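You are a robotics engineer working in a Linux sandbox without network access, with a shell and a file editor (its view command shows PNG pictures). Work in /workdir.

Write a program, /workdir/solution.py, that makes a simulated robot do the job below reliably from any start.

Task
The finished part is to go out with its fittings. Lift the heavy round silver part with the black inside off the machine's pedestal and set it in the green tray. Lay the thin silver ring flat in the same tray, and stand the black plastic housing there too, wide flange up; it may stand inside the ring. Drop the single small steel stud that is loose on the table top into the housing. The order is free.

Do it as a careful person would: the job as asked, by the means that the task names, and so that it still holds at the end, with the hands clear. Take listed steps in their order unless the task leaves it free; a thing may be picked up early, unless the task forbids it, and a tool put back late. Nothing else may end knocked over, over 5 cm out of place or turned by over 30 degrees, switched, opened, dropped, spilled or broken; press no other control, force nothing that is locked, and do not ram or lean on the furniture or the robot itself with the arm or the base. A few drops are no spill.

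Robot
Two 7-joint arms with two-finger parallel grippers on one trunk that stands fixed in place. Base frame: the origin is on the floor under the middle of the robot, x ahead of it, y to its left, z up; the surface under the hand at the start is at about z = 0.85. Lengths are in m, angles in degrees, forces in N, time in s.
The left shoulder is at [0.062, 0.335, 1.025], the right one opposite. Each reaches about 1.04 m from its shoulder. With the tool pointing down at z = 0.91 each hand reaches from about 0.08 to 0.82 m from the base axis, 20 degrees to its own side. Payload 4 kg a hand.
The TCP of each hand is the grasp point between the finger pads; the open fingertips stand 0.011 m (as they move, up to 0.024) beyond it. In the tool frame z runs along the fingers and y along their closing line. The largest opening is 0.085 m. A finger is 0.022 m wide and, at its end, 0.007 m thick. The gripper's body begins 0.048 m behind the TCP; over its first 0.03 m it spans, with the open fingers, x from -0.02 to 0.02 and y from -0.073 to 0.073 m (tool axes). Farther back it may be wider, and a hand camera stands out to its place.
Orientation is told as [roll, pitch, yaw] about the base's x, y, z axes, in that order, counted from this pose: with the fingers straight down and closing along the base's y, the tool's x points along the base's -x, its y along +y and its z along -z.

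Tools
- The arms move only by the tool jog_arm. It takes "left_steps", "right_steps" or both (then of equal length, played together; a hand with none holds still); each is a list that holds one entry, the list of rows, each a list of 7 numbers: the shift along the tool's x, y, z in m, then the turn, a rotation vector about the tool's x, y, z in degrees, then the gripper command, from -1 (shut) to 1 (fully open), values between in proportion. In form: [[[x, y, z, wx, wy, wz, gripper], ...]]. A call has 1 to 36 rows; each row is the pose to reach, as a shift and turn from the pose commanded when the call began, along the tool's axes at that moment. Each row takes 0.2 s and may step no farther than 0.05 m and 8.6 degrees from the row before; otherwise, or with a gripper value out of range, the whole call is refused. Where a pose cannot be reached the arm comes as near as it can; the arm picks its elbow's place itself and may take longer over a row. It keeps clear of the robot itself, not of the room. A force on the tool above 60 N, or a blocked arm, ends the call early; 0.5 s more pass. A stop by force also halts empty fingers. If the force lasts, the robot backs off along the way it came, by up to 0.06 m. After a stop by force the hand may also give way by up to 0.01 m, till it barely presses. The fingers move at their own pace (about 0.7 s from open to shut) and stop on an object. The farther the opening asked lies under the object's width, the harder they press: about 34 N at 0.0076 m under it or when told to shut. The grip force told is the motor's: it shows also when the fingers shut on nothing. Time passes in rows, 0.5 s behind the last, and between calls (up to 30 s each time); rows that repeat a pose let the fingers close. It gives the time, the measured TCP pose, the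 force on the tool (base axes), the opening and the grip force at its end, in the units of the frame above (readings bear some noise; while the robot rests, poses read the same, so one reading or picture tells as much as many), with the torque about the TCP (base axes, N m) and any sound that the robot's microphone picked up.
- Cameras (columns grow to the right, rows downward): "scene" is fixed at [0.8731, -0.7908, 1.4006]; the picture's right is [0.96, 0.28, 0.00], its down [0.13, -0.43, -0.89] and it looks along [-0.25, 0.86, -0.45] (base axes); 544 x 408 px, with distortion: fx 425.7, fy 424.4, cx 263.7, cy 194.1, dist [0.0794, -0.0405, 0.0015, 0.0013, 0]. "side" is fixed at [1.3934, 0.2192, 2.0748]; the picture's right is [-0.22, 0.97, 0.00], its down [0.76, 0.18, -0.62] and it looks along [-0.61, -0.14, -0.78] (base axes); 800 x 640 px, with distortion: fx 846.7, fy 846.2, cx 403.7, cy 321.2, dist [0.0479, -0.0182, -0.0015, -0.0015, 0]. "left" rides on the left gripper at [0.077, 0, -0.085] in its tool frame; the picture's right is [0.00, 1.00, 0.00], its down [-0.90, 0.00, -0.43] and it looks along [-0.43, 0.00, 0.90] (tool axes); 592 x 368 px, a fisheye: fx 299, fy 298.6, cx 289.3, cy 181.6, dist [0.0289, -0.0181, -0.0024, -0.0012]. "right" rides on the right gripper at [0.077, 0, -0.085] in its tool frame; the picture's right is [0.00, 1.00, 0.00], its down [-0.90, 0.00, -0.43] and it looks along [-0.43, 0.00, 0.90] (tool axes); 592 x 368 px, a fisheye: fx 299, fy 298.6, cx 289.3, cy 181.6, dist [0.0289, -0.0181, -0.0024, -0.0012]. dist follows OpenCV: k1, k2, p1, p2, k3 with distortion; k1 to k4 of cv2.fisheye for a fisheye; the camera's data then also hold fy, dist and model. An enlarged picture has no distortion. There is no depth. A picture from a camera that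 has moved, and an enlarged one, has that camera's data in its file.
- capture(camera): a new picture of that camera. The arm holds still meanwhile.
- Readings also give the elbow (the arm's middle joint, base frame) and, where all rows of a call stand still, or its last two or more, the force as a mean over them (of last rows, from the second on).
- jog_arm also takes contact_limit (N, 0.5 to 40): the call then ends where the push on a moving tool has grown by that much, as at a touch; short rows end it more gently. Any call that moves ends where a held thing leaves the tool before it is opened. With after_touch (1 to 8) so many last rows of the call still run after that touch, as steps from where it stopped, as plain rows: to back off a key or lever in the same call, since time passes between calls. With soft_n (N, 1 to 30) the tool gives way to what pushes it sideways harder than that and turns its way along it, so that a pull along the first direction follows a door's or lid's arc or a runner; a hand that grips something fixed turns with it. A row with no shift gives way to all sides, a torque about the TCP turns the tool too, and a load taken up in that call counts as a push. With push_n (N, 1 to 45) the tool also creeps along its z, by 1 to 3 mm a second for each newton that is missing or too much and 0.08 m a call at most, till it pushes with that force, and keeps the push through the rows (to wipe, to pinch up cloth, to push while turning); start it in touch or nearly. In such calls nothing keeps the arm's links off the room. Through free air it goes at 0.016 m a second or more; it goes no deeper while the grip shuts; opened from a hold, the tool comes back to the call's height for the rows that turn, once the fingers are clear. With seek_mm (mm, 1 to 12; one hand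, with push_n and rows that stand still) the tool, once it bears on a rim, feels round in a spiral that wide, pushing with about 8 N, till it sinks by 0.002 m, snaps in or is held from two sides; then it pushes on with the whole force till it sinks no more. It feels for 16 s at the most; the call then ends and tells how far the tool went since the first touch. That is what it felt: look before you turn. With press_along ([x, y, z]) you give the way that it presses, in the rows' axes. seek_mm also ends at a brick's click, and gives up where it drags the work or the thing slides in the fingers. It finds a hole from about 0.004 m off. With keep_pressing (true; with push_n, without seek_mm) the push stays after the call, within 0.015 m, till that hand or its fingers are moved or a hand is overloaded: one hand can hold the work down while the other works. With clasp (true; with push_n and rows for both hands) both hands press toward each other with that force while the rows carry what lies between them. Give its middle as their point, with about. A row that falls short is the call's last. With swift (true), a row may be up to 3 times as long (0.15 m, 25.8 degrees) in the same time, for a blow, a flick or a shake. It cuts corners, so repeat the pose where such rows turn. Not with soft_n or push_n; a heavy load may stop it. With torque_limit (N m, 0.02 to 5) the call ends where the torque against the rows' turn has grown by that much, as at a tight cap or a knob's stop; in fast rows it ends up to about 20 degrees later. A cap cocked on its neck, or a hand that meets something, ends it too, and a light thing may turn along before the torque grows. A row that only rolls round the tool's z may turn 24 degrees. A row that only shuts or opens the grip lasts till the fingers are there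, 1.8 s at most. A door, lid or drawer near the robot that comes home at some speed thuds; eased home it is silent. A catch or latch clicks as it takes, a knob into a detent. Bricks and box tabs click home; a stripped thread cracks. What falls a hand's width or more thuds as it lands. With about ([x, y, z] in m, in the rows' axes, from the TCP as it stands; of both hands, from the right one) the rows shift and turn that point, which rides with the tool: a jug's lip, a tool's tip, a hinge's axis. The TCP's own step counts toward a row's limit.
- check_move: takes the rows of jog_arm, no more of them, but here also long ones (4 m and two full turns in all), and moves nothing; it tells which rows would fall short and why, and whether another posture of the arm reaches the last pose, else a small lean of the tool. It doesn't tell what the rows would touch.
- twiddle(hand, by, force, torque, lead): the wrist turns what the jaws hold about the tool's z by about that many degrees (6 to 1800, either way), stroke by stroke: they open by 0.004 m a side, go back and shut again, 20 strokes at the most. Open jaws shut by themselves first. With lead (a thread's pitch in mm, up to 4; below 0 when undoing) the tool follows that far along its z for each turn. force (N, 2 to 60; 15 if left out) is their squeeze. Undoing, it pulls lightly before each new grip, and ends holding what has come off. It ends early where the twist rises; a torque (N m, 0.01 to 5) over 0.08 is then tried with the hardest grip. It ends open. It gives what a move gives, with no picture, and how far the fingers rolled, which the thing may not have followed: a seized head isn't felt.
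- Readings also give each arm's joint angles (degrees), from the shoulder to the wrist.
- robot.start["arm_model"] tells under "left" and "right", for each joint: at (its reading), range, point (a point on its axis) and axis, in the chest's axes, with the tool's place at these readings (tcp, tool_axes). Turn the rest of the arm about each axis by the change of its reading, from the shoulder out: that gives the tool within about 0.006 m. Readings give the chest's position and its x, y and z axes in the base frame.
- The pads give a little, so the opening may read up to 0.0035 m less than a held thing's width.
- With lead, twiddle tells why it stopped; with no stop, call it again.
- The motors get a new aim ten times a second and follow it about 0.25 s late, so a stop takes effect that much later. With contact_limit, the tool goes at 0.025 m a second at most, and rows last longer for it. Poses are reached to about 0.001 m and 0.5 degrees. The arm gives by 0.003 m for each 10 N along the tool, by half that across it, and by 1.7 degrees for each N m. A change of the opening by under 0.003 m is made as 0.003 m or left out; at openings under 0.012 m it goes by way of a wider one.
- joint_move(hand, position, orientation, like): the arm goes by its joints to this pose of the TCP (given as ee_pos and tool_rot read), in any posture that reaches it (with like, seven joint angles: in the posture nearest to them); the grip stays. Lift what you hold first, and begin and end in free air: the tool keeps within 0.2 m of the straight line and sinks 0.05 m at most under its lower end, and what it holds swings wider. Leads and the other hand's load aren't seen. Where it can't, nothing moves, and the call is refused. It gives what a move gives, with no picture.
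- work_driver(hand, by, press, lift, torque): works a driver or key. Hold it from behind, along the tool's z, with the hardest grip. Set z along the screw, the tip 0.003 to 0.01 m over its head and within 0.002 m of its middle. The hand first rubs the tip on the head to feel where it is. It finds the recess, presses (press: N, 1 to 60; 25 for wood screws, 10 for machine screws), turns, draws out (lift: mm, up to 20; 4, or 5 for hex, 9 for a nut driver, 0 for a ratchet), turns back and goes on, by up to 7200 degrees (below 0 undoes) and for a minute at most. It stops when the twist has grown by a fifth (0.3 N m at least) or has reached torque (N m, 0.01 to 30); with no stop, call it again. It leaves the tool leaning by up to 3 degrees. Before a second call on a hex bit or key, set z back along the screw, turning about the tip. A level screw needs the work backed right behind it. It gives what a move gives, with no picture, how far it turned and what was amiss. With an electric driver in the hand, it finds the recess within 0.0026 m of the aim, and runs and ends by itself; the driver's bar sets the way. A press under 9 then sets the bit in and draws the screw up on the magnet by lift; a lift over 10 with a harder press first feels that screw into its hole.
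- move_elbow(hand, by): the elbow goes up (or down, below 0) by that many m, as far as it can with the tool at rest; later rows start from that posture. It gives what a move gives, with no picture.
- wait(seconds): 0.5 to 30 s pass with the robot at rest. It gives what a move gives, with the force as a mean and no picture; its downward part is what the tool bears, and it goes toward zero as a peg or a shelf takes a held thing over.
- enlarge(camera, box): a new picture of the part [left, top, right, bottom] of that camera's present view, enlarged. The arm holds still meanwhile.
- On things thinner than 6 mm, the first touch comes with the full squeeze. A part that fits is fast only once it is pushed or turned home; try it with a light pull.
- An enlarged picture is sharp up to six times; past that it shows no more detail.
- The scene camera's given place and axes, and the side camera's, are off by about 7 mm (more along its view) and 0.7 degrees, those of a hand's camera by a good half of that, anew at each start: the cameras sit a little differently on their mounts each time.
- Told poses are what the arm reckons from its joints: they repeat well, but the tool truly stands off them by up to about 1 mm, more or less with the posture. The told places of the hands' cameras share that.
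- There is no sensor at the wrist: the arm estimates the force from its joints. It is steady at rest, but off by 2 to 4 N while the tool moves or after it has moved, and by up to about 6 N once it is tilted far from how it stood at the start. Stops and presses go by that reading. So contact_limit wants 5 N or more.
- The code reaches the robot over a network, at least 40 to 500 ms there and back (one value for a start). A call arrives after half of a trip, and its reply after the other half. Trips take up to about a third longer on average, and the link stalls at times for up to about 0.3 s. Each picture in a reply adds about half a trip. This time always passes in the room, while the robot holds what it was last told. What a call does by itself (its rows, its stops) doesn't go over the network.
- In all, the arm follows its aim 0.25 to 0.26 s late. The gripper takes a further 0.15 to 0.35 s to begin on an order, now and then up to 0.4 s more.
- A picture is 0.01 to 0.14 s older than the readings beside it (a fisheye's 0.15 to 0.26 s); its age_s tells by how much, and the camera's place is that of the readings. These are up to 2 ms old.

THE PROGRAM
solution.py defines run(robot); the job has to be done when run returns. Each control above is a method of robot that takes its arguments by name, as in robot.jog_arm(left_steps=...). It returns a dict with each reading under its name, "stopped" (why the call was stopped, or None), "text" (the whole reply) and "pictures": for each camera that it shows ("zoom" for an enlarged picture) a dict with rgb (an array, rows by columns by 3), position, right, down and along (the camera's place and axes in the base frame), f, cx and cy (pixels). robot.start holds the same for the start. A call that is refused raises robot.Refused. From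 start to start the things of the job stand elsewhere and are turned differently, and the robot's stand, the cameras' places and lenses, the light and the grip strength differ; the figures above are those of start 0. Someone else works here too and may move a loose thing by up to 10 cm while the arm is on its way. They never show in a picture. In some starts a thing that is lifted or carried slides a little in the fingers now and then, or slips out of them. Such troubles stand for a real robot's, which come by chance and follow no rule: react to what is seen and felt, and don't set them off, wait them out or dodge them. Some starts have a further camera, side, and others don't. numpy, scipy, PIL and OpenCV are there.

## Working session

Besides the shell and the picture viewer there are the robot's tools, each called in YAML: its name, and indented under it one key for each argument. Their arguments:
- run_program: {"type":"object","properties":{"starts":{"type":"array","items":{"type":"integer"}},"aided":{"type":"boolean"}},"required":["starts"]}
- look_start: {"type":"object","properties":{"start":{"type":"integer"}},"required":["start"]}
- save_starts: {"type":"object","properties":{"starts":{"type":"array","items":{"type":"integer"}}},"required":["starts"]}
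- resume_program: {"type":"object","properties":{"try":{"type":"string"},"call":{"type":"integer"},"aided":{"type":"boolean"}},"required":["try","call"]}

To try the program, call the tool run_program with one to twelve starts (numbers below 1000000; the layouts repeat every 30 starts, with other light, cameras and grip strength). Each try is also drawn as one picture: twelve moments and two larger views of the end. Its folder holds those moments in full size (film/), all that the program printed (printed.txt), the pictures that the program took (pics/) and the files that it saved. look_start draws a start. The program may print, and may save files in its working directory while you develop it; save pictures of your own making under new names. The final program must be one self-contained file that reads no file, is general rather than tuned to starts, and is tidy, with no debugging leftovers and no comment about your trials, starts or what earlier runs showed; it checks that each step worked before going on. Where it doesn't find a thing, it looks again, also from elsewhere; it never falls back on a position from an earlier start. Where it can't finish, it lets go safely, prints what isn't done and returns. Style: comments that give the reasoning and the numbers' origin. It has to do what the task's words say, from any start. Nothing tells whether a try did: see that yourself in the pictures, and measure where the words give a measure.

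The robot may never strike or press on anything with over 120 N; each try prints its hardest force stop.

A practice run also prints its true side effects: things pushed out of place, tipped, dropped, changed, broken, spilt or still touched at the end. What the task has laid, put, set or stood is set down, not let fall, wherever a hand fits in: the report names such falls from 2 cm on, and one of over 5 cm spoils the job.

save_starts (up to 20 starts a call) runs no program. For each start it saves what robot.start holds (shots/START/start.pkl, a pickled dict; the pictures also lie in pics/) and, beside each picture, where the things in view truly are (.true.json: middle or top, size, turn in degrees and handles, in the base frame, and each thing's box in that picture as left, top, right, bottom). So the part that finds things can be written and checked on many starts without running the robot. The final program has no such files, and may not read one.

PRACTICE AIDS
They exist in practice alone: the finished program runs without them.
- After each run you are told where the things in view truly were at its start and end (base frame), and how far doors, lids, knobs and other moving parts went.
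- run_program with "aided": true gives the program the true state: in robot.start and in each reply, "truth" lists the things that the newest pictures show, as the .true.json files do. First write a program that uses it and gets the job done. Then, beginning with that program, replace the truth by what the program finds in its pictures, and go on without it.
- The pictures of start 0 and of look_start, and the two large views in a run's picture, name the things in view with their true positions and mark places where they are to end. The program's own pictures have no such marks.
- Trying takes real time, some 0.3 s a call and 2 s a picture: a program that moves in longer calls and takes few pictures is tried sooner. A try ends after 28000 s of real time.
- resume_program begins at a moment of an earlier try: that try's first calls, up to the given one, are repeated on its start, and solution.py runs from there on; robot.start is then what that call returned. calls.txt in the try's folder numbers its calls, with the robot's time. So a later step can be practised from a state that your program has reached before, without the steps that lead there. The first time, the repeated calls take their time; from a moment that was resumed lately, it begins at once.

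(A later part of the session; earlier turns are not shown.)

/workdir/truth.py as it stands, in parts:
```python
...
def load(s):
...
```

```bash
cd /workdir && cat dev.py t2.py e12.py truth.py mont.py && ls runs runs/017_start4/pics && cat runs/017_start4/printed.txt
```

```text
import json,glob,re,pickle
import numpy as np, cv2
from PIL import Image
def loadpic(path):
    c=json.load(open(path.replace('.png','.json')))
    c={k:(np.array(v,float) if isinstance(v,list) else v) for k,v in c.items()}
    c['rgb']=np.array(Image.open(path).convert('RGB')); return c
def draw(view,pts,out=None,scale=2,img=None,col=(255,0,0)):
    if img is None: img=cv2.resize(np.clip(view.rgb,0,255).astype(np.uint8),None,fx=scale,fy=scale,interpolation=cv2.INTER_CUBIC)
    for u in view.project(np.reshape(pts,(-1,3))):
        if np.all(np.abs(u)<5000): cv2.circle(img,(int(round(((u[0]+.5)*scale-.5)*16)),int(round(((u[1]+.5)*scale-.5)*16))),16,col,-1,cv2.LINE_AA,4)
    if out: Image.fromarray(img).save(out)
    return img
exec(open('src/core.py').read()); from dev import *
def outline(x,y,yaw,grow=0,z=0.874):
    u,v=unit(yaw),unit(yaw+90); P=[];N=[]
    for n,t,a,b in ((u,v,.1,.18),(-u,v,.1,.18),(v,u,.18,.1),(-v,u,.18,.1)):
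        s=np.arange(-b+0.02,b-0.0199,0.005); P.append(np.array([x,y,z])+n*(a+grow)+s[:,None]*t); N.append(np.tile(n,(len(s),1)))
    return np.vstack(P),np.vstack(N)
def green(rgb): return rgb[...,1]-(rgb[...,0]+rgb[...,2])/2
def calib(pics,x,y,z=0.874):
  th=np.r_[x,y,0,0,np.zeros(6)]
  for reach in (12,5,3,3):
    obs=[]
    for pic in pics:
        V=View(pic,th[4:]); P,N=outline(*th[:4],z); u=V.project(P); t=V.project(P+1e-4*np.cross(UP,N))-u; n=np.c_[t[:,1],-t[:,0]]; n/=np.linalg.norm(n,axis=1)[:,None]
        n*=np.sign(((V.project(P+1e-4*N)-u)*n).sum(1))[:,None]
        s=np.arange(-reach,reach+.01,.25); g=cv2.GaussianBlur(green(V.rgb),(0,0),0.8)
        prof=V.sample(g,u[:,None]+s[None,:,None]*n[:,None]); d=np.nan_to_num(prof[:,:-4]-prof[:,4:]); k=d.argmax(1)
        w=np.maximum(d-0.6*d.max(1)[:,None],0); off=(w*s[2:-2]).sum(1)/(w.sum(1)+1e-9)
        ok=(d.max(1)>0.4*np.median(d.max(1)))&~((u[:,1]>215)&(abs(u[:,0]-290)>90))&(((P-V.position)*N).sum(1)>0)
        obs.append((pic,ok,u+off[:,None]*n,n))
    def res(th):
        P,_=outline(*th[:4],z); return np.concatenate([((View(pic,th[4:]).project(P)-e)*n).sum(1)[ok] for pic,ok,e,n in obs]+[th[4:]/np.r_[[.004]*3,[.4]*3]*1.0])
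    r=least_squares(res,th,loss='soft_l1',f_scale=0.3,x_scale=[1e-3,1e-3,.1,1e-3,1e-3,1e-3,1e-3,.1,.1,.1]); th=r.x
  print(th.round(4),np.std(r.fun).round(3),len(r.fun))
  return th[4:]
if __name__=='__main__':
  np.set_printoptions(suppress=True,linewidth=200)
  fs=sorted(glob.glob('runs/014_start0/pics/*_right.png')); print(fs)
  for z in (0.874,0.872):
    calib([loadpic(f) for f in fs[:4]],0.415,0,z);calib([loadpic(f) for f in fs[1:4]],0.415,0,z);calib([loadpic(f) for f in (fs[1],fs[3])],0.415,0,z);calib([loadpic(f) for f in fs[:3]],0.415,0,z)
  fs=sorted(glob.glob('runs/014_start0/pics/*_left.png')); print(fs)
  calib([loadpic(f) for f in fs[:4]],0.415,0);calib([loadpic(f) for f in fs[1:4]],0.415,0);calib([loadpic(f) for f in fs[:3]],0.415,0)
def thing(robot,name,cam):
    r=robot.capture(camera=cam); t=[t for t in r.get('truth',[]) if t['name']==name and 'centre' in t]; return t[0] if t else None
def brief(t): return t and (t['centre'],t['tilt'],t['yaw'])
def show(A,tag): print(tag,A.reply['time_s'],A.position,((A.position-A.aim[0])*1000).round(0),A.reply[A.side+'_tool_rot'],A.force,A.width,A.reply[A.side+'_joint angles'],A.reply[A.side+'_elbow'],(A.reply['stopped'] or '')[15:60],'OOR' if 'out of reach' in A.reply['text'] else '')
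def run(robot):
    np.set_printoptions(precision=4,suppress=True,linewidth=200)
    R=Arm(robot,'right'); L=Arm(robot,'left')
    T={t['name']:t for t in robot.start['truth'] if 'centre' in t}
    tray=at(T['outfeed tray']['centre'],0.874)
    L.move(([0.33,0.40,1.2],None))
    for az,lean,dy,d in ((180,8,-0.02,0.34),(90,5,-0.12,0.17),(0,15,0.03,0.34)):
        R.move(camera_pose(tray+[0,dy,0],d,tool(az,lean))); R.look(); show(R,'cal')
    S=at(T['spare stud']['centre'],0.86)
    for az,d in ((90,0.22),(180,0.28)):
        R.move(camera_pose(S,d,tool(az))); R.zoom(R.look(),S,0.03); show(R,'stud')
    R.move(([0.42,-0.1,1.12],tool(90)))
    C=at(T['round part']['centre'],0)
    R.move(([0.45,-0.1,1.12],tool(0,10)),([0.70,C[1]+0.02,1.10],tool(-5,50)))
    R.zoom(R.look(),at(C,1.01),0.1)
    R.move((C+[-0.11,0,1.08],tool(-5,47))); R.zoom(R.look(),at(C,1.01),0.1); show(R,'look')
    R.jaws(0.069); R.swing_elbow(-0.17); show(R,'elbow')
    R.move((C+[-0.06,0,1.07],tool(-5,47))); R.zoom(R.look(),at(C,1.01),0.1); show(R,'look')
    p=C-0.0064*unit(-5)
    R.move((p+[0,0,1.045],None)); R.zoom(R.look(),at(C,1.01),0.09); show(R,'above')
    R.move((p+[0,0,0.995],None),step=0.003,touch=8); show(R,'touch')
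    R.jaws(0); show(R,'grip'); z0=R.position[2]
    R.move((R.aim[0]+[0,0,0.010],None),step=0.004)
    for k in range(9):
        R.move(([R.aim[0][0]-0.02,R.aim[0][1]-0.002,min(R.position[2]+0.012,z0+0.03)],None),step=0.006); show(R,'drag')
        print('    ',brief(thing(robot,'round part','right')))
    R.zoom(R.look(),R.position,0.09)
    R.swing_elbow(0.17)
    d=np.array([0.62,C[1]-0.09,0])+p-C
    R.move((at(d,R.aim[0][2]),None),(at(d,z0-0.09),None),step=0.012); show(R,'low')
    R.move((at(d,z0-0.114),None),step=0.003,touch=20); show(R,'down'); R.jaws(0.072); R.move((R.aim[0]+[0,0,0.06],None))
    t=thing(robot,'round part','right'); print(brief(t)); C=at(t['centre'],0)
    for az,lean,tw in ((0,30,0),(90,20,0),(180,25,0)):
        R.move(camera_pose(at(C,0.9),0.24,tool(az,lean,tw))); R.zoom(R.look(),at(C,0.9),0.1); show(R,'look')
    for da,w in ((0,0.072),(0,0.078),(6,0.075),(0,0.068)):
        t=thing(robot,'round part','right'); C=at(t['centre'],0); az=t['yaw']+90+11+60+90+da
        R.jaws(w); R.move((at(C,0.945),tool(az))); R.zoom(R.look(),at(C,0.9),0.09)
        R.move((at(C,0.92),None)); R.move((at(C,0.87),None),step=0.003,touch=8); show(R,'touch'); R.move((R.aim[0]+[0,0,0.002],None))
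        R.jaws(0); show(R,'grip'); p0=R.aim[0]; R.move((p0+[0,0,0.035],None),step=0.008); show(R,'lift'); print(brief(thing(robot,'round part','right')))
        R.play([(R.aim[0]+[-0.02*(k%4<2),0,-0.01*(k%2==0)],R.aim[1]) for k in range(8)]); print(brief(thing(robot,'round part','right')))
        R.zoom(R.look(),R.position,0.09)
        R.move((p0,None),step=0.008); R.jaws(w); R.move((at(p0,0.945),None)); print(brief(thing(robot,'round part','right')))
import pickle,json,glob
def load(s):
    d=pickle.load(open(f'/workdir/shots/{s}/start.pkl','rb'))
    T={}
    for f in glob.glob(f'/workdir/shots/{s}/pics/*.true.json'):
        for t in json.load(open(f))['things']:
            if 'centre' in t and 'size' in t: T[t['name']]=t
            elif 'centre' in t: T.setdefault(t['name'],t)
    return d,T
import sys
from PIL import Image, ImageDraw
# usage: mont.py out cols cellw files...
out,cols,cw=sys.argv[1],int(sys.argv[2]),int(sys.argv[3]); fs=sys.argv[4:]
ims=[Image.open(f).convert('RGB') for f in fs]
ims=[i.resize((cw,int(i.height*cw/i.width)),Image.LANCZOS) for i in ims]
rows=[ims[k:k+cols] for k in range(0,len(ims),cols)]
H=sum(max(i.height for i in r) for r in rows)
W=Image.new('RGB',(cols*cw,H)); y=0;n=0
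for r in rows:
    for k,i in enumerate(r):
        W.paste(i,(k*cw,y)); ImageDraw.Draw(W).text((k*cw+3,y+3),'/'.join(fs[n].split('/')[-3::2]),fill=(255,255,0)); n+=1
    y+=max(i.height for i in r)
W.save(out)
runs:
003_start0
004_start0
005_start0
006_start0
007_start0
008_start0
009_start0
010_start10
011_start17
012_start17
013_start0
014_start0
015_start0
016_start10
016_start17
017_start4

runs/017_start4/pics:
000_left.json
000_left.png
000_right.json
000_right.png
000_scene.json
000_scene.png
000_side.json
000_side.png
005_right.json
005_right.png
009_right.json
009_right.png
013_right.json
013_right.png
016_right.json
016_right.png
018_zoom.json
018_zoom.png
021_right.json
021_right.png
022_zoom.json
022_zoom.png
028_right.json
028_right.png
029_zoom.json
029_zoom.png
032_right.json
032_right.png
033_zoom.json
033_zoom.png
039_right.json
039_right.png
040_zoom.json
040_zoom.png
043_right.json
043_right.png
044_zoom.json
044_zoom.png
050_right.json
050_right.png
053_right.json
053_right.png
055_right.json
055_right.png
057_right.json
057_right.png
060_right.json
060_right.png
062_right.json
062_right.png
064_right.json
064_right.png
067_right.json
067_right.png
069_right.json
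069_right.png
071_right.json
071_right.png
072_zoom.json
072_zoom.png
082_right.json
082_right.png
085_right.json
085_right.png
086_zoom.json
086_zoom.png
090_right.json
090_right.png
091_zoom.json
091_zoom.png
095_right.json
095_right.png
096_zoom.json
096_zoom.png
097_right.json
097_right.png
101_right.json
101_right.png
102_zoom.json
102_zoom.png
110_right.json
110_right.png
112_right.json
112_right.png
114_right.json
114_right.png
115_zoom.json
115_zoom.png
120_right.json
120_right.png
121_right.json
121_right.png
126_right.json
126_right.png
127_zoom.json
127_zoom.png
134_right.json
134_right.png
136_right.json
136_right.png
138_right.json
138_right.png
139_zoom.json
139_zoom.png
144_right.json
144_right.png
145_right.json
145_right.png
149_right.json
149_right.png
150_zoom.json
150_zoom.png
158_right.json
158_right.png
160_right.json
160_right.png
162_right.json
162_right.png
163_zoom.json
163_zoom.png
168_right.json
168_right.png
169_right.json
169_right.png
173_right.json
173_right.png
174_zoom.json
174_zoom.png
181_right.json
181_right.png
183_right.json
183_right.png
185_right.json
185_right.png
186_zoom.json
186_zoom.png
191_right.json
191_right.png
cal 6.4 [ 0.4164 -0.0202  1.1155] [ 0. -0.  1.] [0.0, 7.8, -0.1] [ 1.1 -1.  -0.3] 0.0851 [28.3, 28.3, -18.1, 58.4, 3.0, 100.1, 135.5] [0.2368, -0.241, 1.396]  
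cal 11.9 [ 0.4078 -0.153   0.9489] [-0. -0.  0.] [-0.3, 5.0, -90.0] [ 2.5 -1.3 -1. ] 0.0851 [24.9, 16.1, 2.3, 107.1, -6.5, 55.4, 71.0] [0.168, -0.2858, 1.429]  
cal 16.8 [0.3706 0.0302 1.1109] [ 0.  0. -1.] [0.1, 14.8, 179.9] [ 0.4 -0.2 -1.4] 0.0851 [63.4, 15.7, 8.7, 77.9, 10.0, 78.3, -56.6] [0.116, -0.2299, 1.43]  
stud 21.8 [ 0.2997 -0.2936  0.9845] [-0.  0. -0.] [0.0, 0.1, -90.0] [ 0.6 -0.2 -1.1] 0.0851 [36.2, -5.9, 25.5, 123.9, 2.8, 61.5, 77.8] [0.0312, -0.3592, 1.4442]  
stud 26.3 [ 0.2931 -0.2831  1.0417] [ 0. -0. -0.] [0.1, 0.1, 0.2] [ 0.8 -0.2 -1.5] 0.0851 [53.2, -12.0, 34.1, 116.1, 6.8, 74.1, 158.6] [0.0152, -0.4009, 1.4368]  
look 38.5 [ 0.8202 -0.1351  1.0789] [ 0. -0. -1.] [0.0, 46.9, 174.8] [ 0.1  1.  -2.1] 0.0851 [40.7, 43.1, 41.5, 62.3, -15.5, 37.6, -15.9] [0.2851, -0.146, 1.329]  
elbow 44.0 [ 0.8203 -0.1354  1.0792] [ 0. -0. -1.] [0.0, 46.9, 174.9] [ 0.   1.7 -2.9] 0.0692 [50.9, 70.3, 109.3, 62.9, -89.6, 69.6, 12.0] [0.3218, -0.0299, 1.161]  
look 46.2 [ 0.8702 -0.135   1.0692] [ 0.  0. -1.] [0.0, 46.9, 174.8] [-0.7 -0.1 -3.4] 0.0692 [43.1, 71.5, 107.7, 49.3, -90.4, 68.5, 4.6] [0.362, -0.0659, 1.1531]  
above 48.7 [ 0.9233 -0.1348  1.0443] [-0. -0. -1.] [0.0, 46.9, 174.8] [-0.4 -0.5 -1.6] 0.0692 [33.3, 73.0, 105.2, 30.8, -89.1, 65.7, -6.2] [0.4049, -0.119, 1.142]  
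touch 52.7 [ 0.9232 -0.1342  1.0108] [0. 0. 0.] [0.0, 46.8, 174.9] [0.5 1.6 0. ] 0.0692 [35.5, 76.0, 105.0, 36.4, -91.0, 63.4, -3.2] [0.4009, -0.1029, 1.121] 15 (right hand): the force on the tool change 
grip 54.8 [ 0.923  -0.1353  1.0123] [-0. -1.  2.] [-0.1, 46.8, 174.8] [-1.8  0.4  1.4] 0.0616 [35.4, 75.8, 104.9, 36.3, -91.0, 63.4, -3.2] [0.4011, -0.1041, 1.122]  
drag 57.6 [ 0.9041 -0.1368  1.0159] [ 1. -1. -8.] [-0.2, 46.4, 174.8] [  1.    2.3 -13.1] 0.0616 [39.1, 75.1, 103.8, 43.9, -90.8, 63.8, 1.8] [0.3851, -0.0829, 1.1269]  
     ([0.912, -0.135, 0.996], 4, -89.0)
drag 59.1 [ 0.8838 -0.1389  1.0169] [  1.  -1. -11.] [0.8, 46.2, 175.4] [  1.    0.1 -14.8] 0.0616 [42.6, 75.3, 105.0, 50.7, -91.6, 64.7, 5.8] [0.37, -0.063, 1.1259]  
     ([0.891, -0.137, 0.997], 5, -89.0)
drag 60.7 [ 0.8637 -0.1408  1.0175] [  1.  -1. -11.] [1.1, 46.1, 175.7] [  1.3   1.3 -13.9] 0.0616 [45.9, 74.8, 104.7, 57.1, -91.3, 64.6, 9.7] [0.3531, -0.046, 1.1289]  
     ([0.872, -0.14, 0.998], 5, -89.0)
drag 63.1 [ 0.8438 -0.1429  1.0288] [ 1. -1. -1.] [0.5, 46.5, 175.3] [  1.3   0.8 -16.2] 0.0612 [48.7, 74.2, 106.3, 62.7, -92.5, 65.8, 13.0] [0.3381, -0.0328, 1.1329]  
     ([0.852, -0.141, 1.009], 5, -89.0)
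drag 64.7 [ 0.8235 -0.1449  1.0406] [ 0. -1. -0.] [0.3, 46.8, 175.2] [  1.5   1.7 -15.4] 0.0612 [51.5, 72.8, 106.7, 67.5, -91.7, 66.2, 15.9] [0.3221, -0.0221, 1.143]  
     ([0.831, -0.144, 1.02], 6, -89.0)
drag 66.3 [ 0.8036 -0.1473  1.0419] [ 0. -1. -0.] [0.4, 46.8, 175.3] [  0.3   0.3 -15.6] 0.0612 [54.3, 72.1, 106.8, 72.4, -91.2, 66.1, 18.8] [0.3058, -0.011, 1.1481]  
     ([0.811, -0.146, 1.022], 6, -89.0)
drag 68.7 [ 0.7834 -0.1495  1.0425] [ 0. -1.  0.] [0.3, 46.8, 175.2] [  0.2   1.6 -15.5] 0.0612 [56.8, 72.3, 108.4, 77.3, -92.1, 67.1, 21.4] [0.292, -0.0011, 1.1469]  
     ([0.791, -0.148, 1.022], 6, -89.0)
drag 70.2 [ 0.7636 -0.1507  1.0419] [ 0. -0. -0.] [0.3, 46.8, 175.2] [  1.    1.3 -15.3] 0.0612 [59.4, 71.8, 108.7, 81.7, -91.6, 66.9, 23.9] [0.2761, 0.0092, 1.1509]  
     ([0.772, -0.15, 1.022], 6, -89.0)
drag 71.8 [ 0.7439 -0.1537  1.0422] [ 1. -1. -0.] [0.2, 46.8, 175.1] [  0.7   1.1 -15.6] 0.0612 [61.9, 71.1, 109.1, 86.0, -91.2, 66.8, 26.3] [0.2599, 0.0161, 1.1551]  
     ([0.752, -0.152, 1.022], 6, -89.0)
low 82.5 [ 0.6145 -0.2263  0.9214] [ 1. -2. -1.] [0.4, 46.8, 175.2] [ -0.7   0.  -15.1] 0.0612 [34.0, 27.0, 18.0, 122.4, -44.5, -15.6, 21.7] [0.2231, -0.2271, 1.3991]  
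down 85.2 [ 0.6156 -0.2261  0.9121] [0. 0. 0.] [-3.2, 47.3, 172.7] [ -1.2   0.6 -12.7] 0.0612 [27.0, 27.8, 10.3, 123.7, -37.3, -19.6, 14.8] [0.2381, -0.2449, 1.3958] 9 (right hand): the force on the tool changed 
([0.627, -0.223, 0.888], 6, -89.0)
look 91.6 [ 0.5511 -0.2233  1.0204] [ 0. -0. -2.] [0.0, 30.3, 179.6] [ 0.3 -0.1 -1.7] 0.0718 [75.5, 21.8, 77.5, 109.9, -31.6, 37.3, 15.4] [0.11, -0.1762, 1.4131]  
look 96.5 [ 0.5782 -0.2283  1.0335] [ 0. -0. -2.] [20.1, 0.1, -90.4] [-0.9 -0.3 -2.2] 0.0718 [47.2, 21.0, 47.0, 92.6, -17.0, 53.2, 92.7] [0.171, -0.2209, 1.4159]  
look 101.2 [ 0.571 -0.223  1.031] [ 0.  0. -1.] [-0.1, -25.3, -0.3] [ 0.7  1.7 -2. ] 0.0718 [37.6, 14.9, 27.8, 99.2, -2.2, 42.8, 168.9] [0.152, -0.2669, 1.431]  
touch 109.7 [ 0.6282 -0.2235  0.8969] [0. 0. 0.] [0.0, -0.6, -18.1] [-0.4 -1.8 -0.2] 0.0718 [21.9, 43.9, 22.0, 71.2, -16.1, 67.4, 162.4] [0.3339, -0.2261, 1.326] 10 (right hand): the force on the tool change 
grip 112.6 [ 0.6275 -0.2262  0.8998] [-1. -3.  1.] [0.0, -0.5, -18.3] [-1.6 -3.   0.4] 0.0627 [21.7, 43.7, 22.0, 71.0, -16.0, 67.8, 162.4] [0.3339, -0.227, 1.3269]  
lift 114.2 [ 0.6282 -0.2238  0.9331] [ 0. -0. -1.] [-0.1, -0.4, -18.3] [  0.3  -1.  -15.6] 0.0627 [21.5, 42.0, 21.8, 67.6, -14.8, 72.7, 161.1] [0.3259, -0.2309, 1.3359]  
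([0.628, -0.221, 0.921], 6, -89.0)
([0.627, -0.221, 0.922], 6, -89.0)
([0.628, -0.221, 0.888], 6, -89.0)
touch 132.5 [ 0.6284 -0.2209  0.8965] [0. 0. 0.] [0.4, 0.0, -18.2] [ 0.1 -1.3  0.6] 0.0779 [21.5, 44.2, 21.5, 70.5, -16.4, 68.0, 162.3] [0.337, -0.227, 1.3252] 11 (right hand): the force on the tool change 
grip 135.9 [ 0.6274 -0.2229  0.8981] [-1. -2. -0.] [0.0, 0.2, -18.4] [-0.1 -1.6 -1. ] 0.0627 [21.4, 44.2, 21.5, 70.2, -16.0, 68.6, 162.0] [0.3371, -0.2278, 1.3249]  
lift 138.3 [ 0.6284 -0.2215  0.9329] [ 0. -1. -1.] [-0.1, 0.3, -18.4] [  1.3  -0.2 -13.3] 0.0627 [21.1, 42.5, 21.2, 66.5, -14.8, 73.9, 160.8] [0.3291, -0.2321, 1.3328]  
([0.629, -0.219, 0.923], 6, -89.0)
([0.628, -0.219, 0.921], 5, -89.0)
([0.63, -0.219, 0.888], 6, -89.0)
touch 154.9 [ 0.63   -0.2199  0.8966] [0. 0. 0.] [0.0, 0.1, -11.7] [ 1.9 -1.6 -0.4] 0.0749 [20.6, 44.5, 19.6, 69.5, -14.6, 68.5, 167.4] [0.3388, -0.2307, 1.324] 11 (right hand): the force on the tool change 
grip 157.8 [ 0.6294 -0.2208  0.8989] [-1. -1.  0.] [-0.4, 0.1, -12.2] [ 2.4 -2.9  0.8] 0.0623 [20.8, 44.4, 19.7, 69.4, -14.3, 68.9, 166.8] [0.338, -0.23, 1.3242]  
lift 160.2 [ 0.6296 -0.2191  0.9327] [-0.  1. -1.] [-0.4, 0.3, -12.2] [  2.   -0.7 -13.2] 0.0619 [20.5, 42.7, 19.4, 65.8, -13.2, 74.0, 165.6] [0.3311, -0.235, 1.332]  
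([0.63, -0.217, 0.921], 4, -90.0)
([0.631, -0.217, 0.92], 4, -90.0)
([0.631, -0.217, 0.888], 6, -90.0)
touch 177.8 [ 0.6312 -0.2172  0.8978] [0. 0. 0.] [-0.3, 0.2, -19.2] [ 1.1 -1.1  0.3] 0.0684 [20.8, 44.8, 19.5, 68.7, -14.4, 69.2, 159.4] [0.34, -0.2301, 1.3219] 11 (right hand): the force on the tool change 
grip 180.5 [ 0.6304 -0.2186  0.8996] [-1. -1. -0.] [-0.4, 0.2, -19.3] [ 2.  -2.6 -0.9] 0.0627 [20.8, 44.5, 19.5, 68.7, -14.2, 69.4, 159.3] [0.3392, -0.2301, 1.3231]  
lift 182.8 [ 0.63   -0.2167  0.9336] [-1.  1. -1.] [-0.5, 0.4, -19.4] [  1.1  -2.4 -15.9] 0.0627 [20.5, 42.9, 19.2, 65.3, -13.2, 74.4, 158.1] [0.332, -0.234, 1.3322]  
([0.631, -0.215, 0.922], 6, -90.0)
([0.631, -0.215, 0.922], 6, -90.0)
([0.632, -0.214, 0.888], 6, -90.0)
```

```bash
cd /workdir && P=runs/017_start4/pics; python3 mont.py v/a.png 3 560 $P/005_right.png $P/009_right.png $P/013_right.png $P/018_zoom.png $P/022_zoom.png $P/029_zoom.png $P/033_zoom.png $P/040_zoom.png $P/044_zoom.png; python3 mont.py v/b.png 3 560 $P/072_zoom.png $P/086_zoom.png $P/091_zoom.png $P/096_zoom.png $P/102_zoom.png $P/115_zoom.png $P/000_scene.png $P/000_right.png $P/000_left.png; cat t3.py t4.py t5.py; cat $P/018_zoom.json
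```

```text
exec(open('src/core.py').read()); from dev import *
M=np.array([0.0018,0.0038,0.0027,-0.05,0.2972,0.2527])
C=np.array([0.6355,-0.252,0])
Vs={n:View(loadpic(f'runs/014_start0/pics/{n}_zoom.png'),M) for n in ('018','023','024','025','027','028','029','035','036','037')}
def ray(V,u):
    d=np.r_[(np.array(u)-V.middle)/V.focal,1]@V.axes; return d/np.linalg.norm(d)
def tri(obs):
    A=np.zeros((3,3));b=np.zeros(3);L=[]
    for n,u in obs:
        d=ray(Vs[n],u); Q=np.eye(3)-np.outer(d,d); A+=Q; b+=Q@Vs[n].position; L.append((Q,Vs[n].position))
    p=np.linalg.solve(A,b); return p,[round(float(np.linalg.norm(Q@(p-o))),4) for Q,o in L]
for obs in ([('018',(204,139)),('028',(261,474)),('036',(359,506))],[('018',(433,422)),('029',(303,488))],[('018',(166,428)),('023',(288,384))]):
    p,r=tri(obs); print(p.round(4),r,np.linalg.norm((p-C)[:2]).round(4),azimuth_of(p-C))
# polar plan views
rows=[]
for n in ('018','035'):
  for z in (0.85,0.866,0.881):
    V=Vs[n]; a=np.arange(0,360,0.25); r=np.arange(0.095,0.065,-0.00025)
    P=C+r[:,None,None]*unit(a)[None]+z*UP
    im=np.nan_to_num(V.sample(V.rgb,V.project(P))); im=(255*(im/255)**0.7).astype(np.uint8)
    im[::20,::8]=(255,0,0); im[:,::120]=(0,255,0); rows.append(im); rows.append(im[:4]*0)
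Image.fromarray(np.vstack(rows)).save('v/a.png')
exec(open('src/core.py').read()); from dev import *
np.set_printoptions(suppress=True,linewidth=200,precision=4)
M=np.array([0.0008,0.0005,-0.0063,-0.2538,0.2185,0.3838])
Vs=[View(loadpic(f'runs/014_start0/pics/{n}_zoom.png'),M) for n in ('054','059','064','073')]
a=np.arange(0,360,3.)
def circ(th):
    x,y,z,tx,ty,r=th; R=spin([tx,ty,0]); return np.array([x,y,z])+r*unit(a)@R.T, unit(a)@R.T
def fit(th,pol,reaches=(14,8,4,3,2),free=None):
  for reach in reaches:
    obs=[]
    for V in Vs:
        P,N=circ(th); u=V.project(P); t=np.roll(u,-1,0)-np.roll(u,1,0); n=np.c_[t[:,1],-t[:,0]]; n/=np.linalg.norm(n,axis=1)[:,None]
        n*=np.sign(((V.project(P+1e-4*N)-u)*n).sum(1))[:,None]
        s=np.arange(-reach-1,reach+1.01,.5); g=cv2.GaussianBlur(np.log(V.rgb.mean(2)+8),(0,0),1.2)
        prof=V.sample(g,u[:,None]+s[None,:,None]*n[:,None]); d=np.nan_to_num(prof[:,4:]-prof[:,:-4])*pol
        w=np.maximum(d-0.7*d.max(1)[:,None],0); off=(w*s[2:-2]).sum(1)/(w.sum(1)+1e-9)
        obs.append((V,d.max(1)>0.04,u+off[:,None]*n,n))
    def res(th):
        P,_=circ(th); return np.concatenate([((V.project(P)-e)*n).sum(1)[ok] for V,ok,e,n in obs])
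    r=least_squares(res,th,loss='cauchy',f_scale=0.7,x_scale=[1e-3,1e-3,1e-3,1,1,1e-3]); th=r.x
  nrm=spin([th[3],th[4],0])[:,2]
  print(th,np.median(abs(r.fun)).round(3),len(r.fun),'tilt',np.degrees(np.arccos(nrm[2])).round(1),'down',azimuth_of(nrm)); return th
o=fit([0.496,0.343,0.93,-7,14,0.072],1)
b=fit([0.496,0.343,0.926,-7,14,0.039],1)
ims=[]
for V in Vs:
    V.rgb=255*(V.rgb/200)**0.6
    img=draw(V,circ(o)[0],scale=1.5); draw(V,circ(b)[0],img=img,scale=1.5,col=(0,255,0)); ims.append(img)
Image.fromarray(np.vstack([np.hstack(ims[:2]),np.hstack(ims[2:])])).save('v/a.png')
out=fit([0.496,0.3437,0.9354,-7.4,13.3,0.072],1,(3,2,2))
t=fit([0.488,0.344,0.918,0,0,0.0355],1,(8,6,4,3,2))
ims=[]
for V in Vs:
    img=draw(V,circ(out)[0],scale=1.5); draw(V,circ(t)[0],img=img,scale=1.5,col=(0,255,0)); draw(V,circ([0.4875,0.344,0.85,0,0,0.036])[0],img=img,scale=1.5,col=(255,255,0)); ims.append(img)
Image.fromarray(np.vstack([np.hstack(ims[:2]),np.hstack(ims[2:])])).save('v/a.png')
exec(open('src/core.py').read()); from dev import *
M=np.array([0.0018,0.0038,0.0027,-0.05,0.2972,0.2527])
C=np.array([0.930,-0.1345,0])
rows=[]
for n in ('021','024'):
  V=View(loadpic(f'runs/005_start0/pics/{n}_zoom.png'),M)
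  for z,r0,r1 in ((1.022,0.085,0.05),(1.0137,0.075,0.05),(1.017,0.015,0.0),(1.003,0.04,0.02)):
    a=np.arange(0,360,0.25); r=np.arange(r0,r1,-0.00025)
    P=C+r[:,None,None]*unit(a)[None]+z*UP
    im=np.nan_to_num(V.sample(V.rgb,V.project(P))); im=(255*(im/255)**0.55).astype(np.uint8)
    im[::20,::8]=(255,0,0); im[:,::120]=(0,255,0); cv2.putText(im,f'{z} {r0}',(2,12),0,0.45,(255,255,0)); rows.append(im); rows.append(im[:4]*0)
Image.fromarray(np.vstack(rows)).save('v/a.png')
{"position": [0.2993, -0.2174, 1.0698], "right": [1.0, -0.0015, 0.0001], "down": [-0.0013, -0.9032, 0.429], "along": [-0.0006, -0.429, -0.9032], "f": 2090.0, "cx": 290.7, "cy": 603.0, "age_s": 0.212}
```

View /workdir/v/a.png

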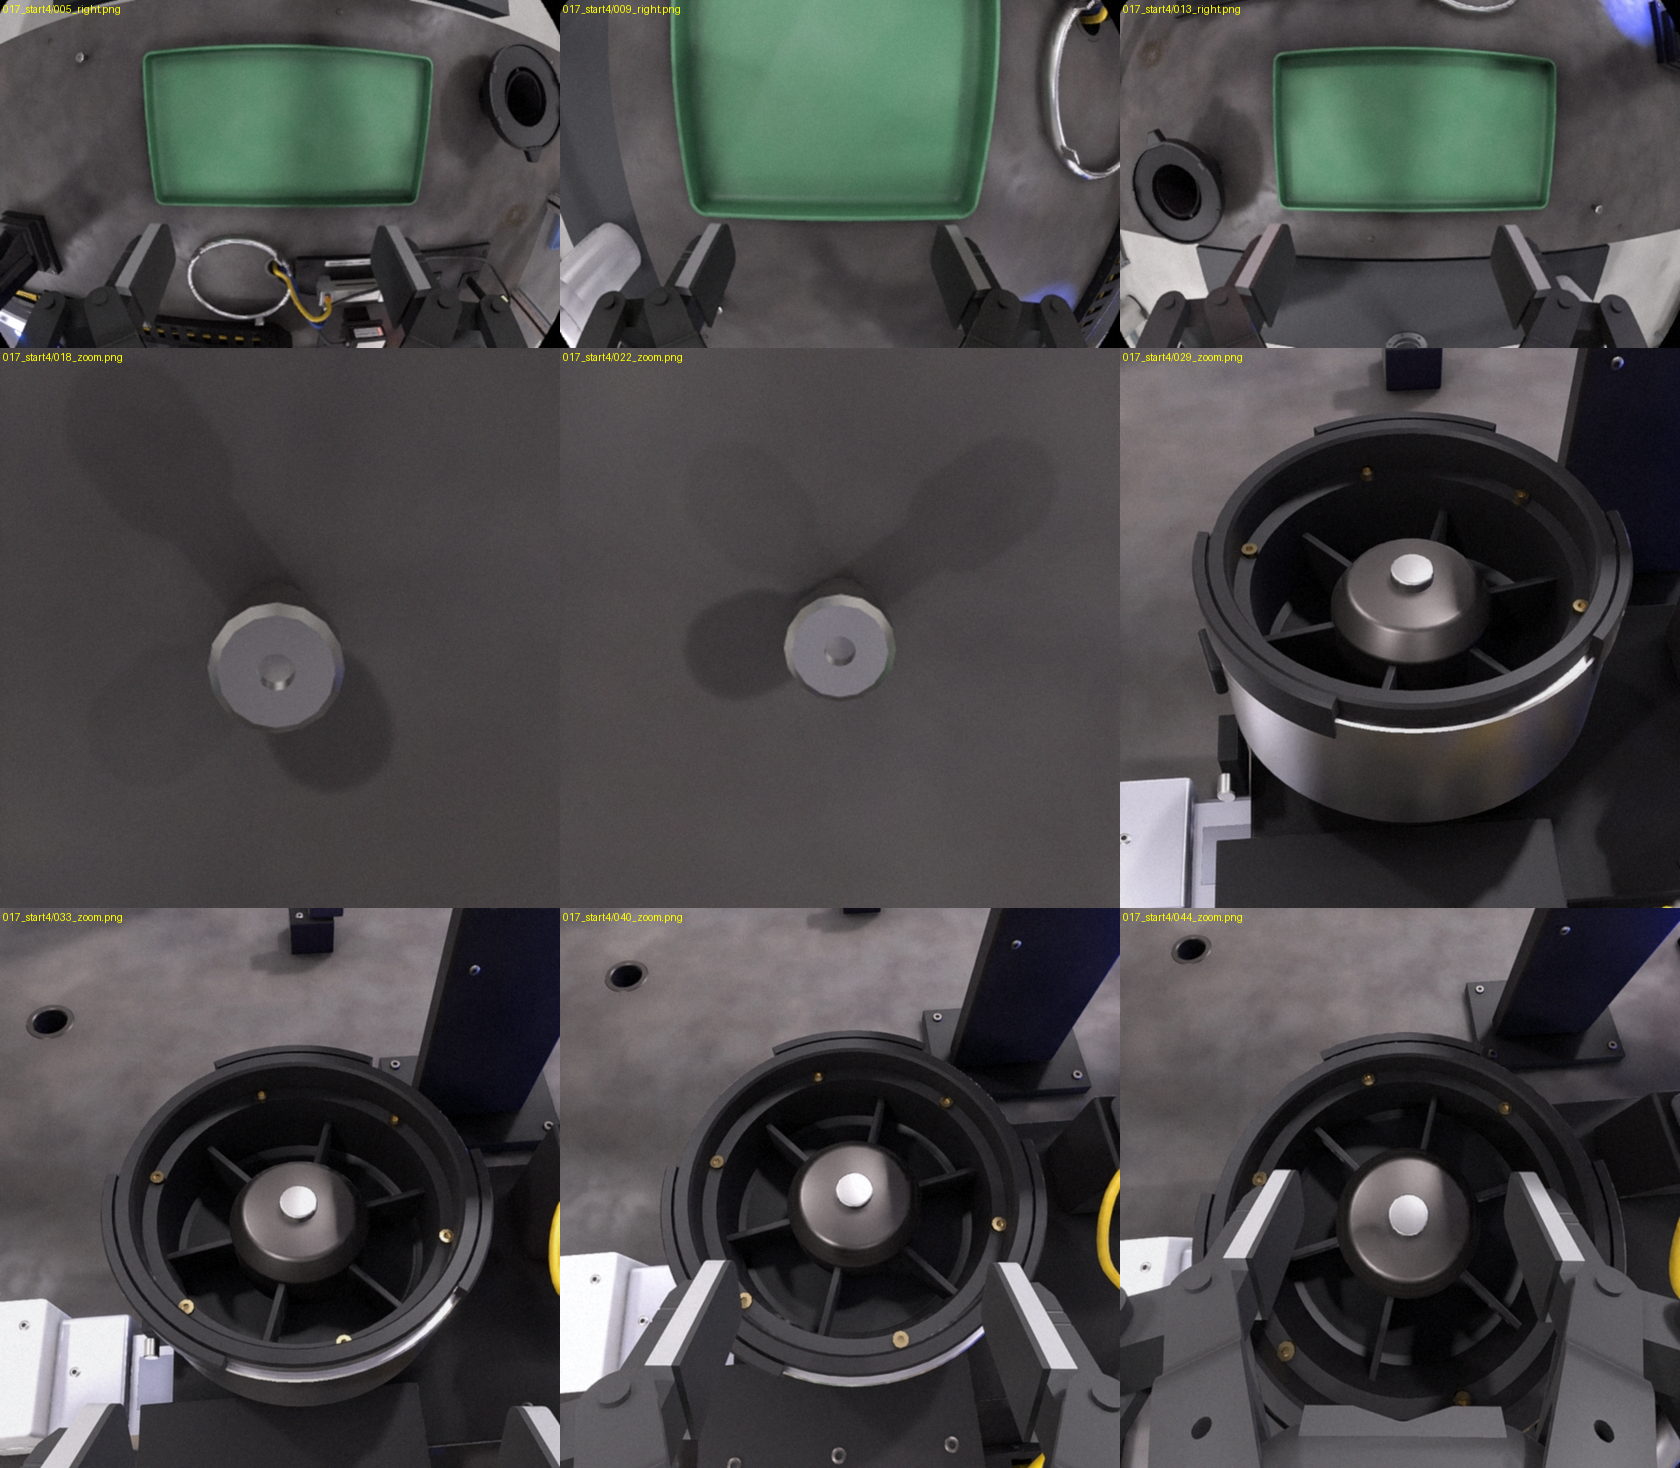

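View /workdir/v/b.png

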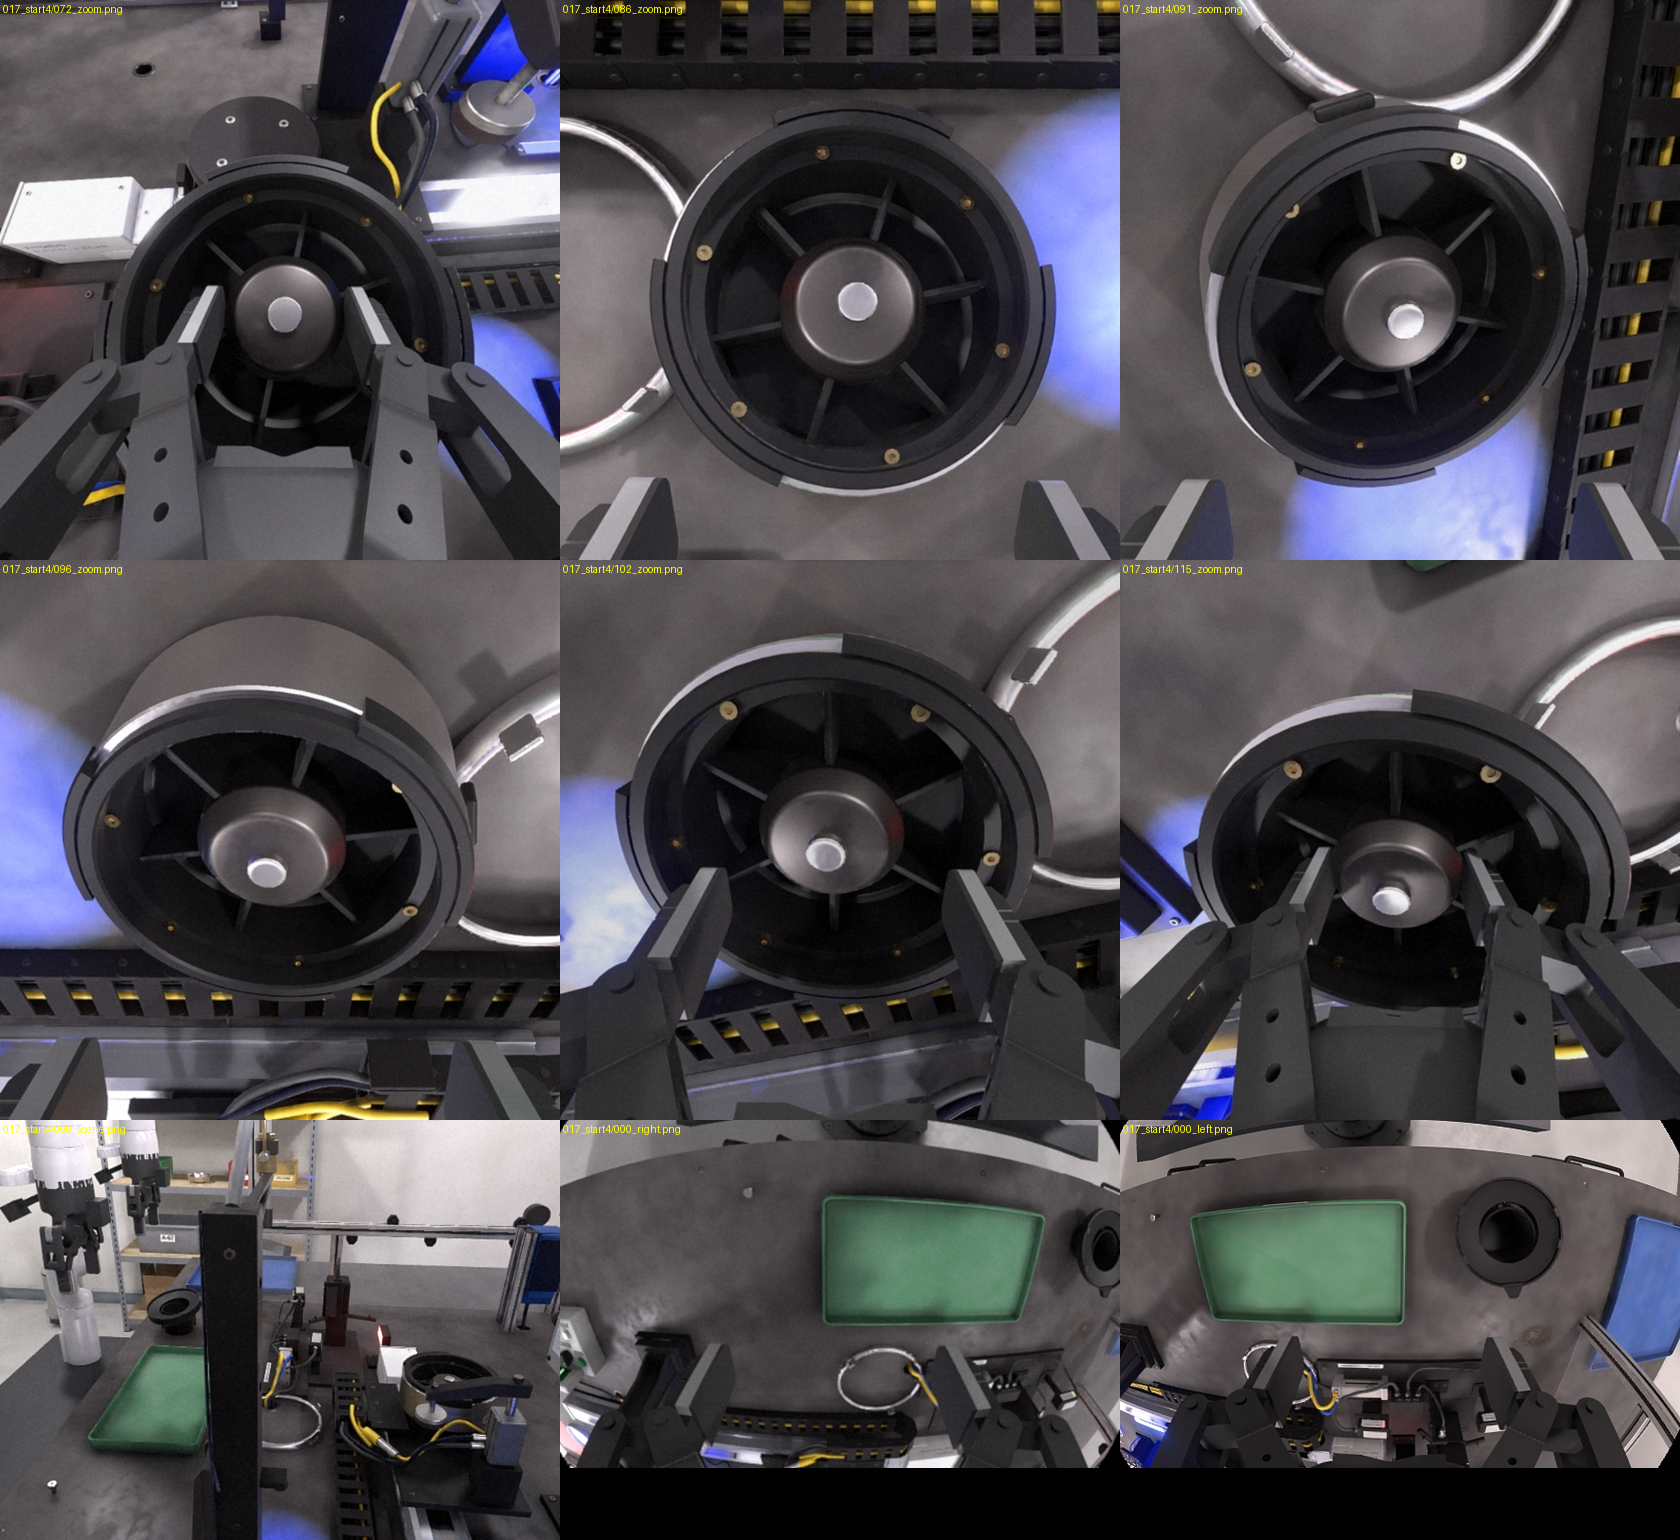

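```bash
cd /workdir && python3 - <<'E'
from truth import *
import numpy as np
for s in range(30):
    d,T=load(s)
    if s==0: print(T.keys()); print(d.keys())
    f=lambda n:(f"({T[n]['centre'][0]:.3f},{T[n]['centre'][1]:6.3f},{T[n].get('yaw',0):5.0f})" if n in T else '   --   ')
    names=[n for n in T]
    print(s,'tray',f('outfeed tray'),'part',f('round part'),*[n[:6]+f(n) for n in T if any(k in n for k in('ring','housing','stud'))],list(d['pictures'].keys())[3:], np.round(d['left_ee_pos'],2),np.round(d['right_ee_pos'],2))
E
```

```text
dict_keys(['round part', 'bezel ring', 'plastic housing', 'spare stud', 'outfeed tray'])
dict_keys(['stopped', 'text', 'time_s', 'left_ee_pos', 'left_tool_rot', 'left_force', 'left_ft_torque', 'left_grip_width', 'left_grip_force', 'left_joint angles', 'left_elbow', 'right_ee_pos', 'right_tool_rot', 'right_force', 'right_ft_torque', 'right_grip_width', 'right_grip_force', 'right_joint angles', 'right_elbow', 'chest position', 'chest axes', 'pictures', 'arm_model'])
0 tray (0.415, 0.000,  -90) part (0.930,-0.135,  -90) bezel (0.635,-0.253,  176) plasti(0.488, 0.345,  -15) spare (0.395,-0.335,  -17) ['side'] [0.33 0.18 1.2 ] [ 0.35 -0.15  1.2 ]
1 tray (0.412, 0.000,  -90) part (0.930,-0.135,  -90) bezel (0.642,-0.120,  -90) plasti(0.422, 0.326, -167) spare (0.317,-0.261, -112) ['side'] [0.34 0.15 1.21] [ 0.35 -0.13  1.18]
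2 tray (0.421, 0.050,  -90) part (0.930,-0.085,  -90) bezel (0.645,-0.162,  -83) plasti(0.307, 0.354,   88) spare (0.294,-0.398, -142) ['side'] [0.35 0.13 1.18] [ 0.34 -0.16  1.18]
3 tray (0.419,-0.050,  -90) part (0.930,-0.185,  -90) bezel (0.642,-0.152,   92) plasti(0.374, 0.299,  -13) spare (0.312,-0.412,   13) ['side'] [0.35 0.14 1.2 ] [ 0.32 -0.2   1.24]
4 tray (0.408, 0.000,  -90) part (0.930,-0.135,  -90) bezel (0.647,-0.072,   -7) plasti(0.345, 0.314, -172) spare (0.300,-0.283,  157) ['side'] [0.34 0.16 1.18] [ 0.34 -0.16  1.18]
5 tray (0.399, 0.000,  -90) part (0.930,-0.135,  -90) bezel (0.628,-0.250,  175) plasti(0.368, 0.355,  -86) spare (0.276,-0.227,  -45) ['side'] [0.35 0.13 1.18] [ 0.36 -0.12  1.18]
6 tray (0.408, 0.050,  -90) part (0.930,-0.085,  -90) bezel (0.638,-0.070,  -90) plasti(0.432, 0.370,  178) spare (0.433,-0.328,   56) ['side'] [0.39 0.25 1.18] [ 0.35 -0.14  1.21]
7 tray (0.309, 0.000,  -90) part (0.930,-0.135,  -90) bezel (0.548,-0.103,    6) plasti(0.346, 0.309, -167) spare (0.397,-0.490,  109) ['side'] [0.34 0.16 1.18] [ 0.34 -0.16  1.18]
8 tray (0.406, 0.000,  -90) part (0.930,-0.135,  -90) bezel (0.636,-0.120,  -90) plasti(0.380, 0.316,   10) spare (0.316,-0.383,  -43) ['side'] [0.34 0.15 1.18] [ 0.35 -0.15  1.18]
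9 tray (0.429,-0.050,  -90) part (0.930,-0.185,  -90) bezel (0.646,-0.256,   93) plasti(0.428, 0.232,  174) spare (0.309,-0.321,    0) ['side'] [0.35 0.12 1.22] [ 0.38 -0.25  1.2 ]
10 tray (0.359, 0.050,  -90) part (0.980,-0.085,  -90) bezel (0.627,-0.115,   -6) plasti(0.387, 0.376,  178) spare (0.543,-0.351,  -24) ['side'] [0.4  0.22 1.18] [ 0.36 -0.09  1.22]
11 tray (0.344, 0.000,  -90) part (0.930,-0.135,  -90) bezel (0.599,-0.228,  -88) plasti(0.476, 0.289,  171) spare (0.421,-0.490,  159) ['side'] [0.35 0.13 1.18] [ 0.35 -0.14  1.18]
12 tray (0.404, 0.000,  -90) part (0.930,-0.135,  -90) bezel (0.633,-0.071,  -84) plasti(0.407, 0.308, -103) spare (0.306,-0.285,   99) ['side'] [0.33 0.18 1.23] [ 0.35 -0.13  1.18]
13 tray (0.415, 0.000,  -90) part (0.930,-0.134,  -90) bezel (0.640,-0.248,  176) plasti(0.402, 0.308,  174) spare (0.417,-0.207,  104) ['side'] [0.36 0.12 1.18] [ 0.36 -0.11  1.18]
14 tray (0.343, 0.050,  -90) part (0.930,-0.085,  -90) bezel (0.557,-0.223,   91) plasti(0.399, 0.364,   -5) spare (0.274,-0.347,   30) ['side'] [0.35 0.14 1.18] [ 0.35 -0.15  1.18]
15 tray (0.322, 0.050,  -90) part (0.930,-0.085,  -90) bezel (0.641,-0.110,   95) plasti(0.415, 0.375,   -2) spare (0.260,-0.361,  136) ['side'] [0.4  0.23 1.18] [ 0.36 -0.1   1.2 ]
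16 tray (0.325, 0.000,  -90) part (0.930,-0.134,  -90) bezel (0.605,-0.215,    7) plasti(0.308, 0.341,   80) spare (0.273,-0.352,   50) ['side'] [0.36 0.12 1.22] [ 0.33 -0.18  1.24]
17 tray (0.331, 0.000,  -90) part (0.930,-0.134,  -90) bezel (0.577,-0.275,  -94) plasti(0.361, 0.355,   84) spare (0.447,-0.246,  122) ['side'] [0.35 0.15 1.18] [ 0.36 -0.12  1.18]
18 tray (0.420, 0.099,  -90) part (0.980,-0.084,  -90) bezel (0.650,-0.021,  -90) plasti(0.390, 0.407,  105) spare (0.544,-0.188,   77) ['side'] [0.39 0.24 1.18] [ 0.46 -0.59  1.18]
19 tray (0.372, 0.000,  -90) part (0.980,-0.135,  -90) bezel (0.672,-0.077,    6) plasti(0.412, 0.279,  172) spare (0.507,-0.242,   99) ['side'] [0.35 0.13 1.21] [ 0.36 -0.1   1.18]
20 tray (0.422, 0.050,  -90) part (0.930,-0.085,  -90) bezel (0.626,-0.117,   86) plasti(0.409, 0.351,   89) spare (0.361,-0.272,  -51) ['side'] [0.39 0.24 1.18] [ 0.35 -0.13  1.18]
21 tray (0.430, 0.000,  -90) part (0.930,-0.135,  -90) bezel (0.644,-0.193,    6) plasti(0.316, 0.337,  -85) spare (0.454,-0.326,  -24) ['side'] [0.33 0.18 1.21] [ 0.34 -0.16  1.18]
22 tray (0.310, 0.000,  -90) part (0.930,-0.135,  -90) bezel (0.663,-0.213,  173) plasti(0.376, 0.320,    1) spare (0.413,-0.395,   70) ['side'] [0.35 0.14 1.18] [ 0.35 -0.13  1.22]
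23 tray (0.406, 0.000,  -90) part (0.930,-0.135,  -90) bezel (0.636,-0.120,  -90) plasti(0.466, 0.310,   99) spare (0.454,-0.231,  -54) ['side'] [0.33 0.17 1.18] [ 0.34 -0.16  1.22]
24 tray (0.425, 0.000,  -90) part (0.930,-0.135,  -90) bezel (0.655,-0.120,  -90) plasti(0.296, 0.285,  170) spare (0.413,-0.331, -161) ['side'] [0.35 0.14 1.18] [ 0.34 -0.17  1.18]
25 tray (0.353, 0.050,  -90) part (0.980,-0.085,  -90) bezel (0.659,-0.026,   94) plasti(0.468, 0.354, -176) spare (0.465,-0.209,  -30) ['side'] [0.38 0.25 1.18] [ 0.36 -0.12  1.18]
26 tray (0.402, 0.000,  -90) part (0.930,-0.135,  -90) bezel (0.632,-0.120,  -90) plasti(0.468, 0.312, -104) spare (0.364,-0.447, -173) ['side'] [0.34 0.17 1.18] [ 0.34 -0.16  1.18]
27 tray (0.437, 0.050,  -90) part (0.930,-0.085,  -90) bezel (0.665,-0.070,  -90) plasti(0.373, 0.336, -170) spare (0.366,-0.299,  -73) ['side'] [0.34 0.15 1.22] [ 0.35 -0.14  1.18]
28 tray (0.420, 0.001,  -90) part (0.980,-0.185,  -90) bezel (0.561,-0.328,  -88) plasti(0.508, 0.303,   -9) spare (0.316,-0.294,   -6) ['side'] [0.34 0.15 1.22] [ 0.34 -0.15  1.18]
29 tray (0.426, 0.000,  -90) part (0.930,-0.135,  -90) bezel (0.658,-0.182,   92) plasti(0.343, 0.298,  -88) spare (0.491,-0.279,    7) ['side'] [0.33 0.18 1.18] [ 0.33 -0.18  1.18]
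```

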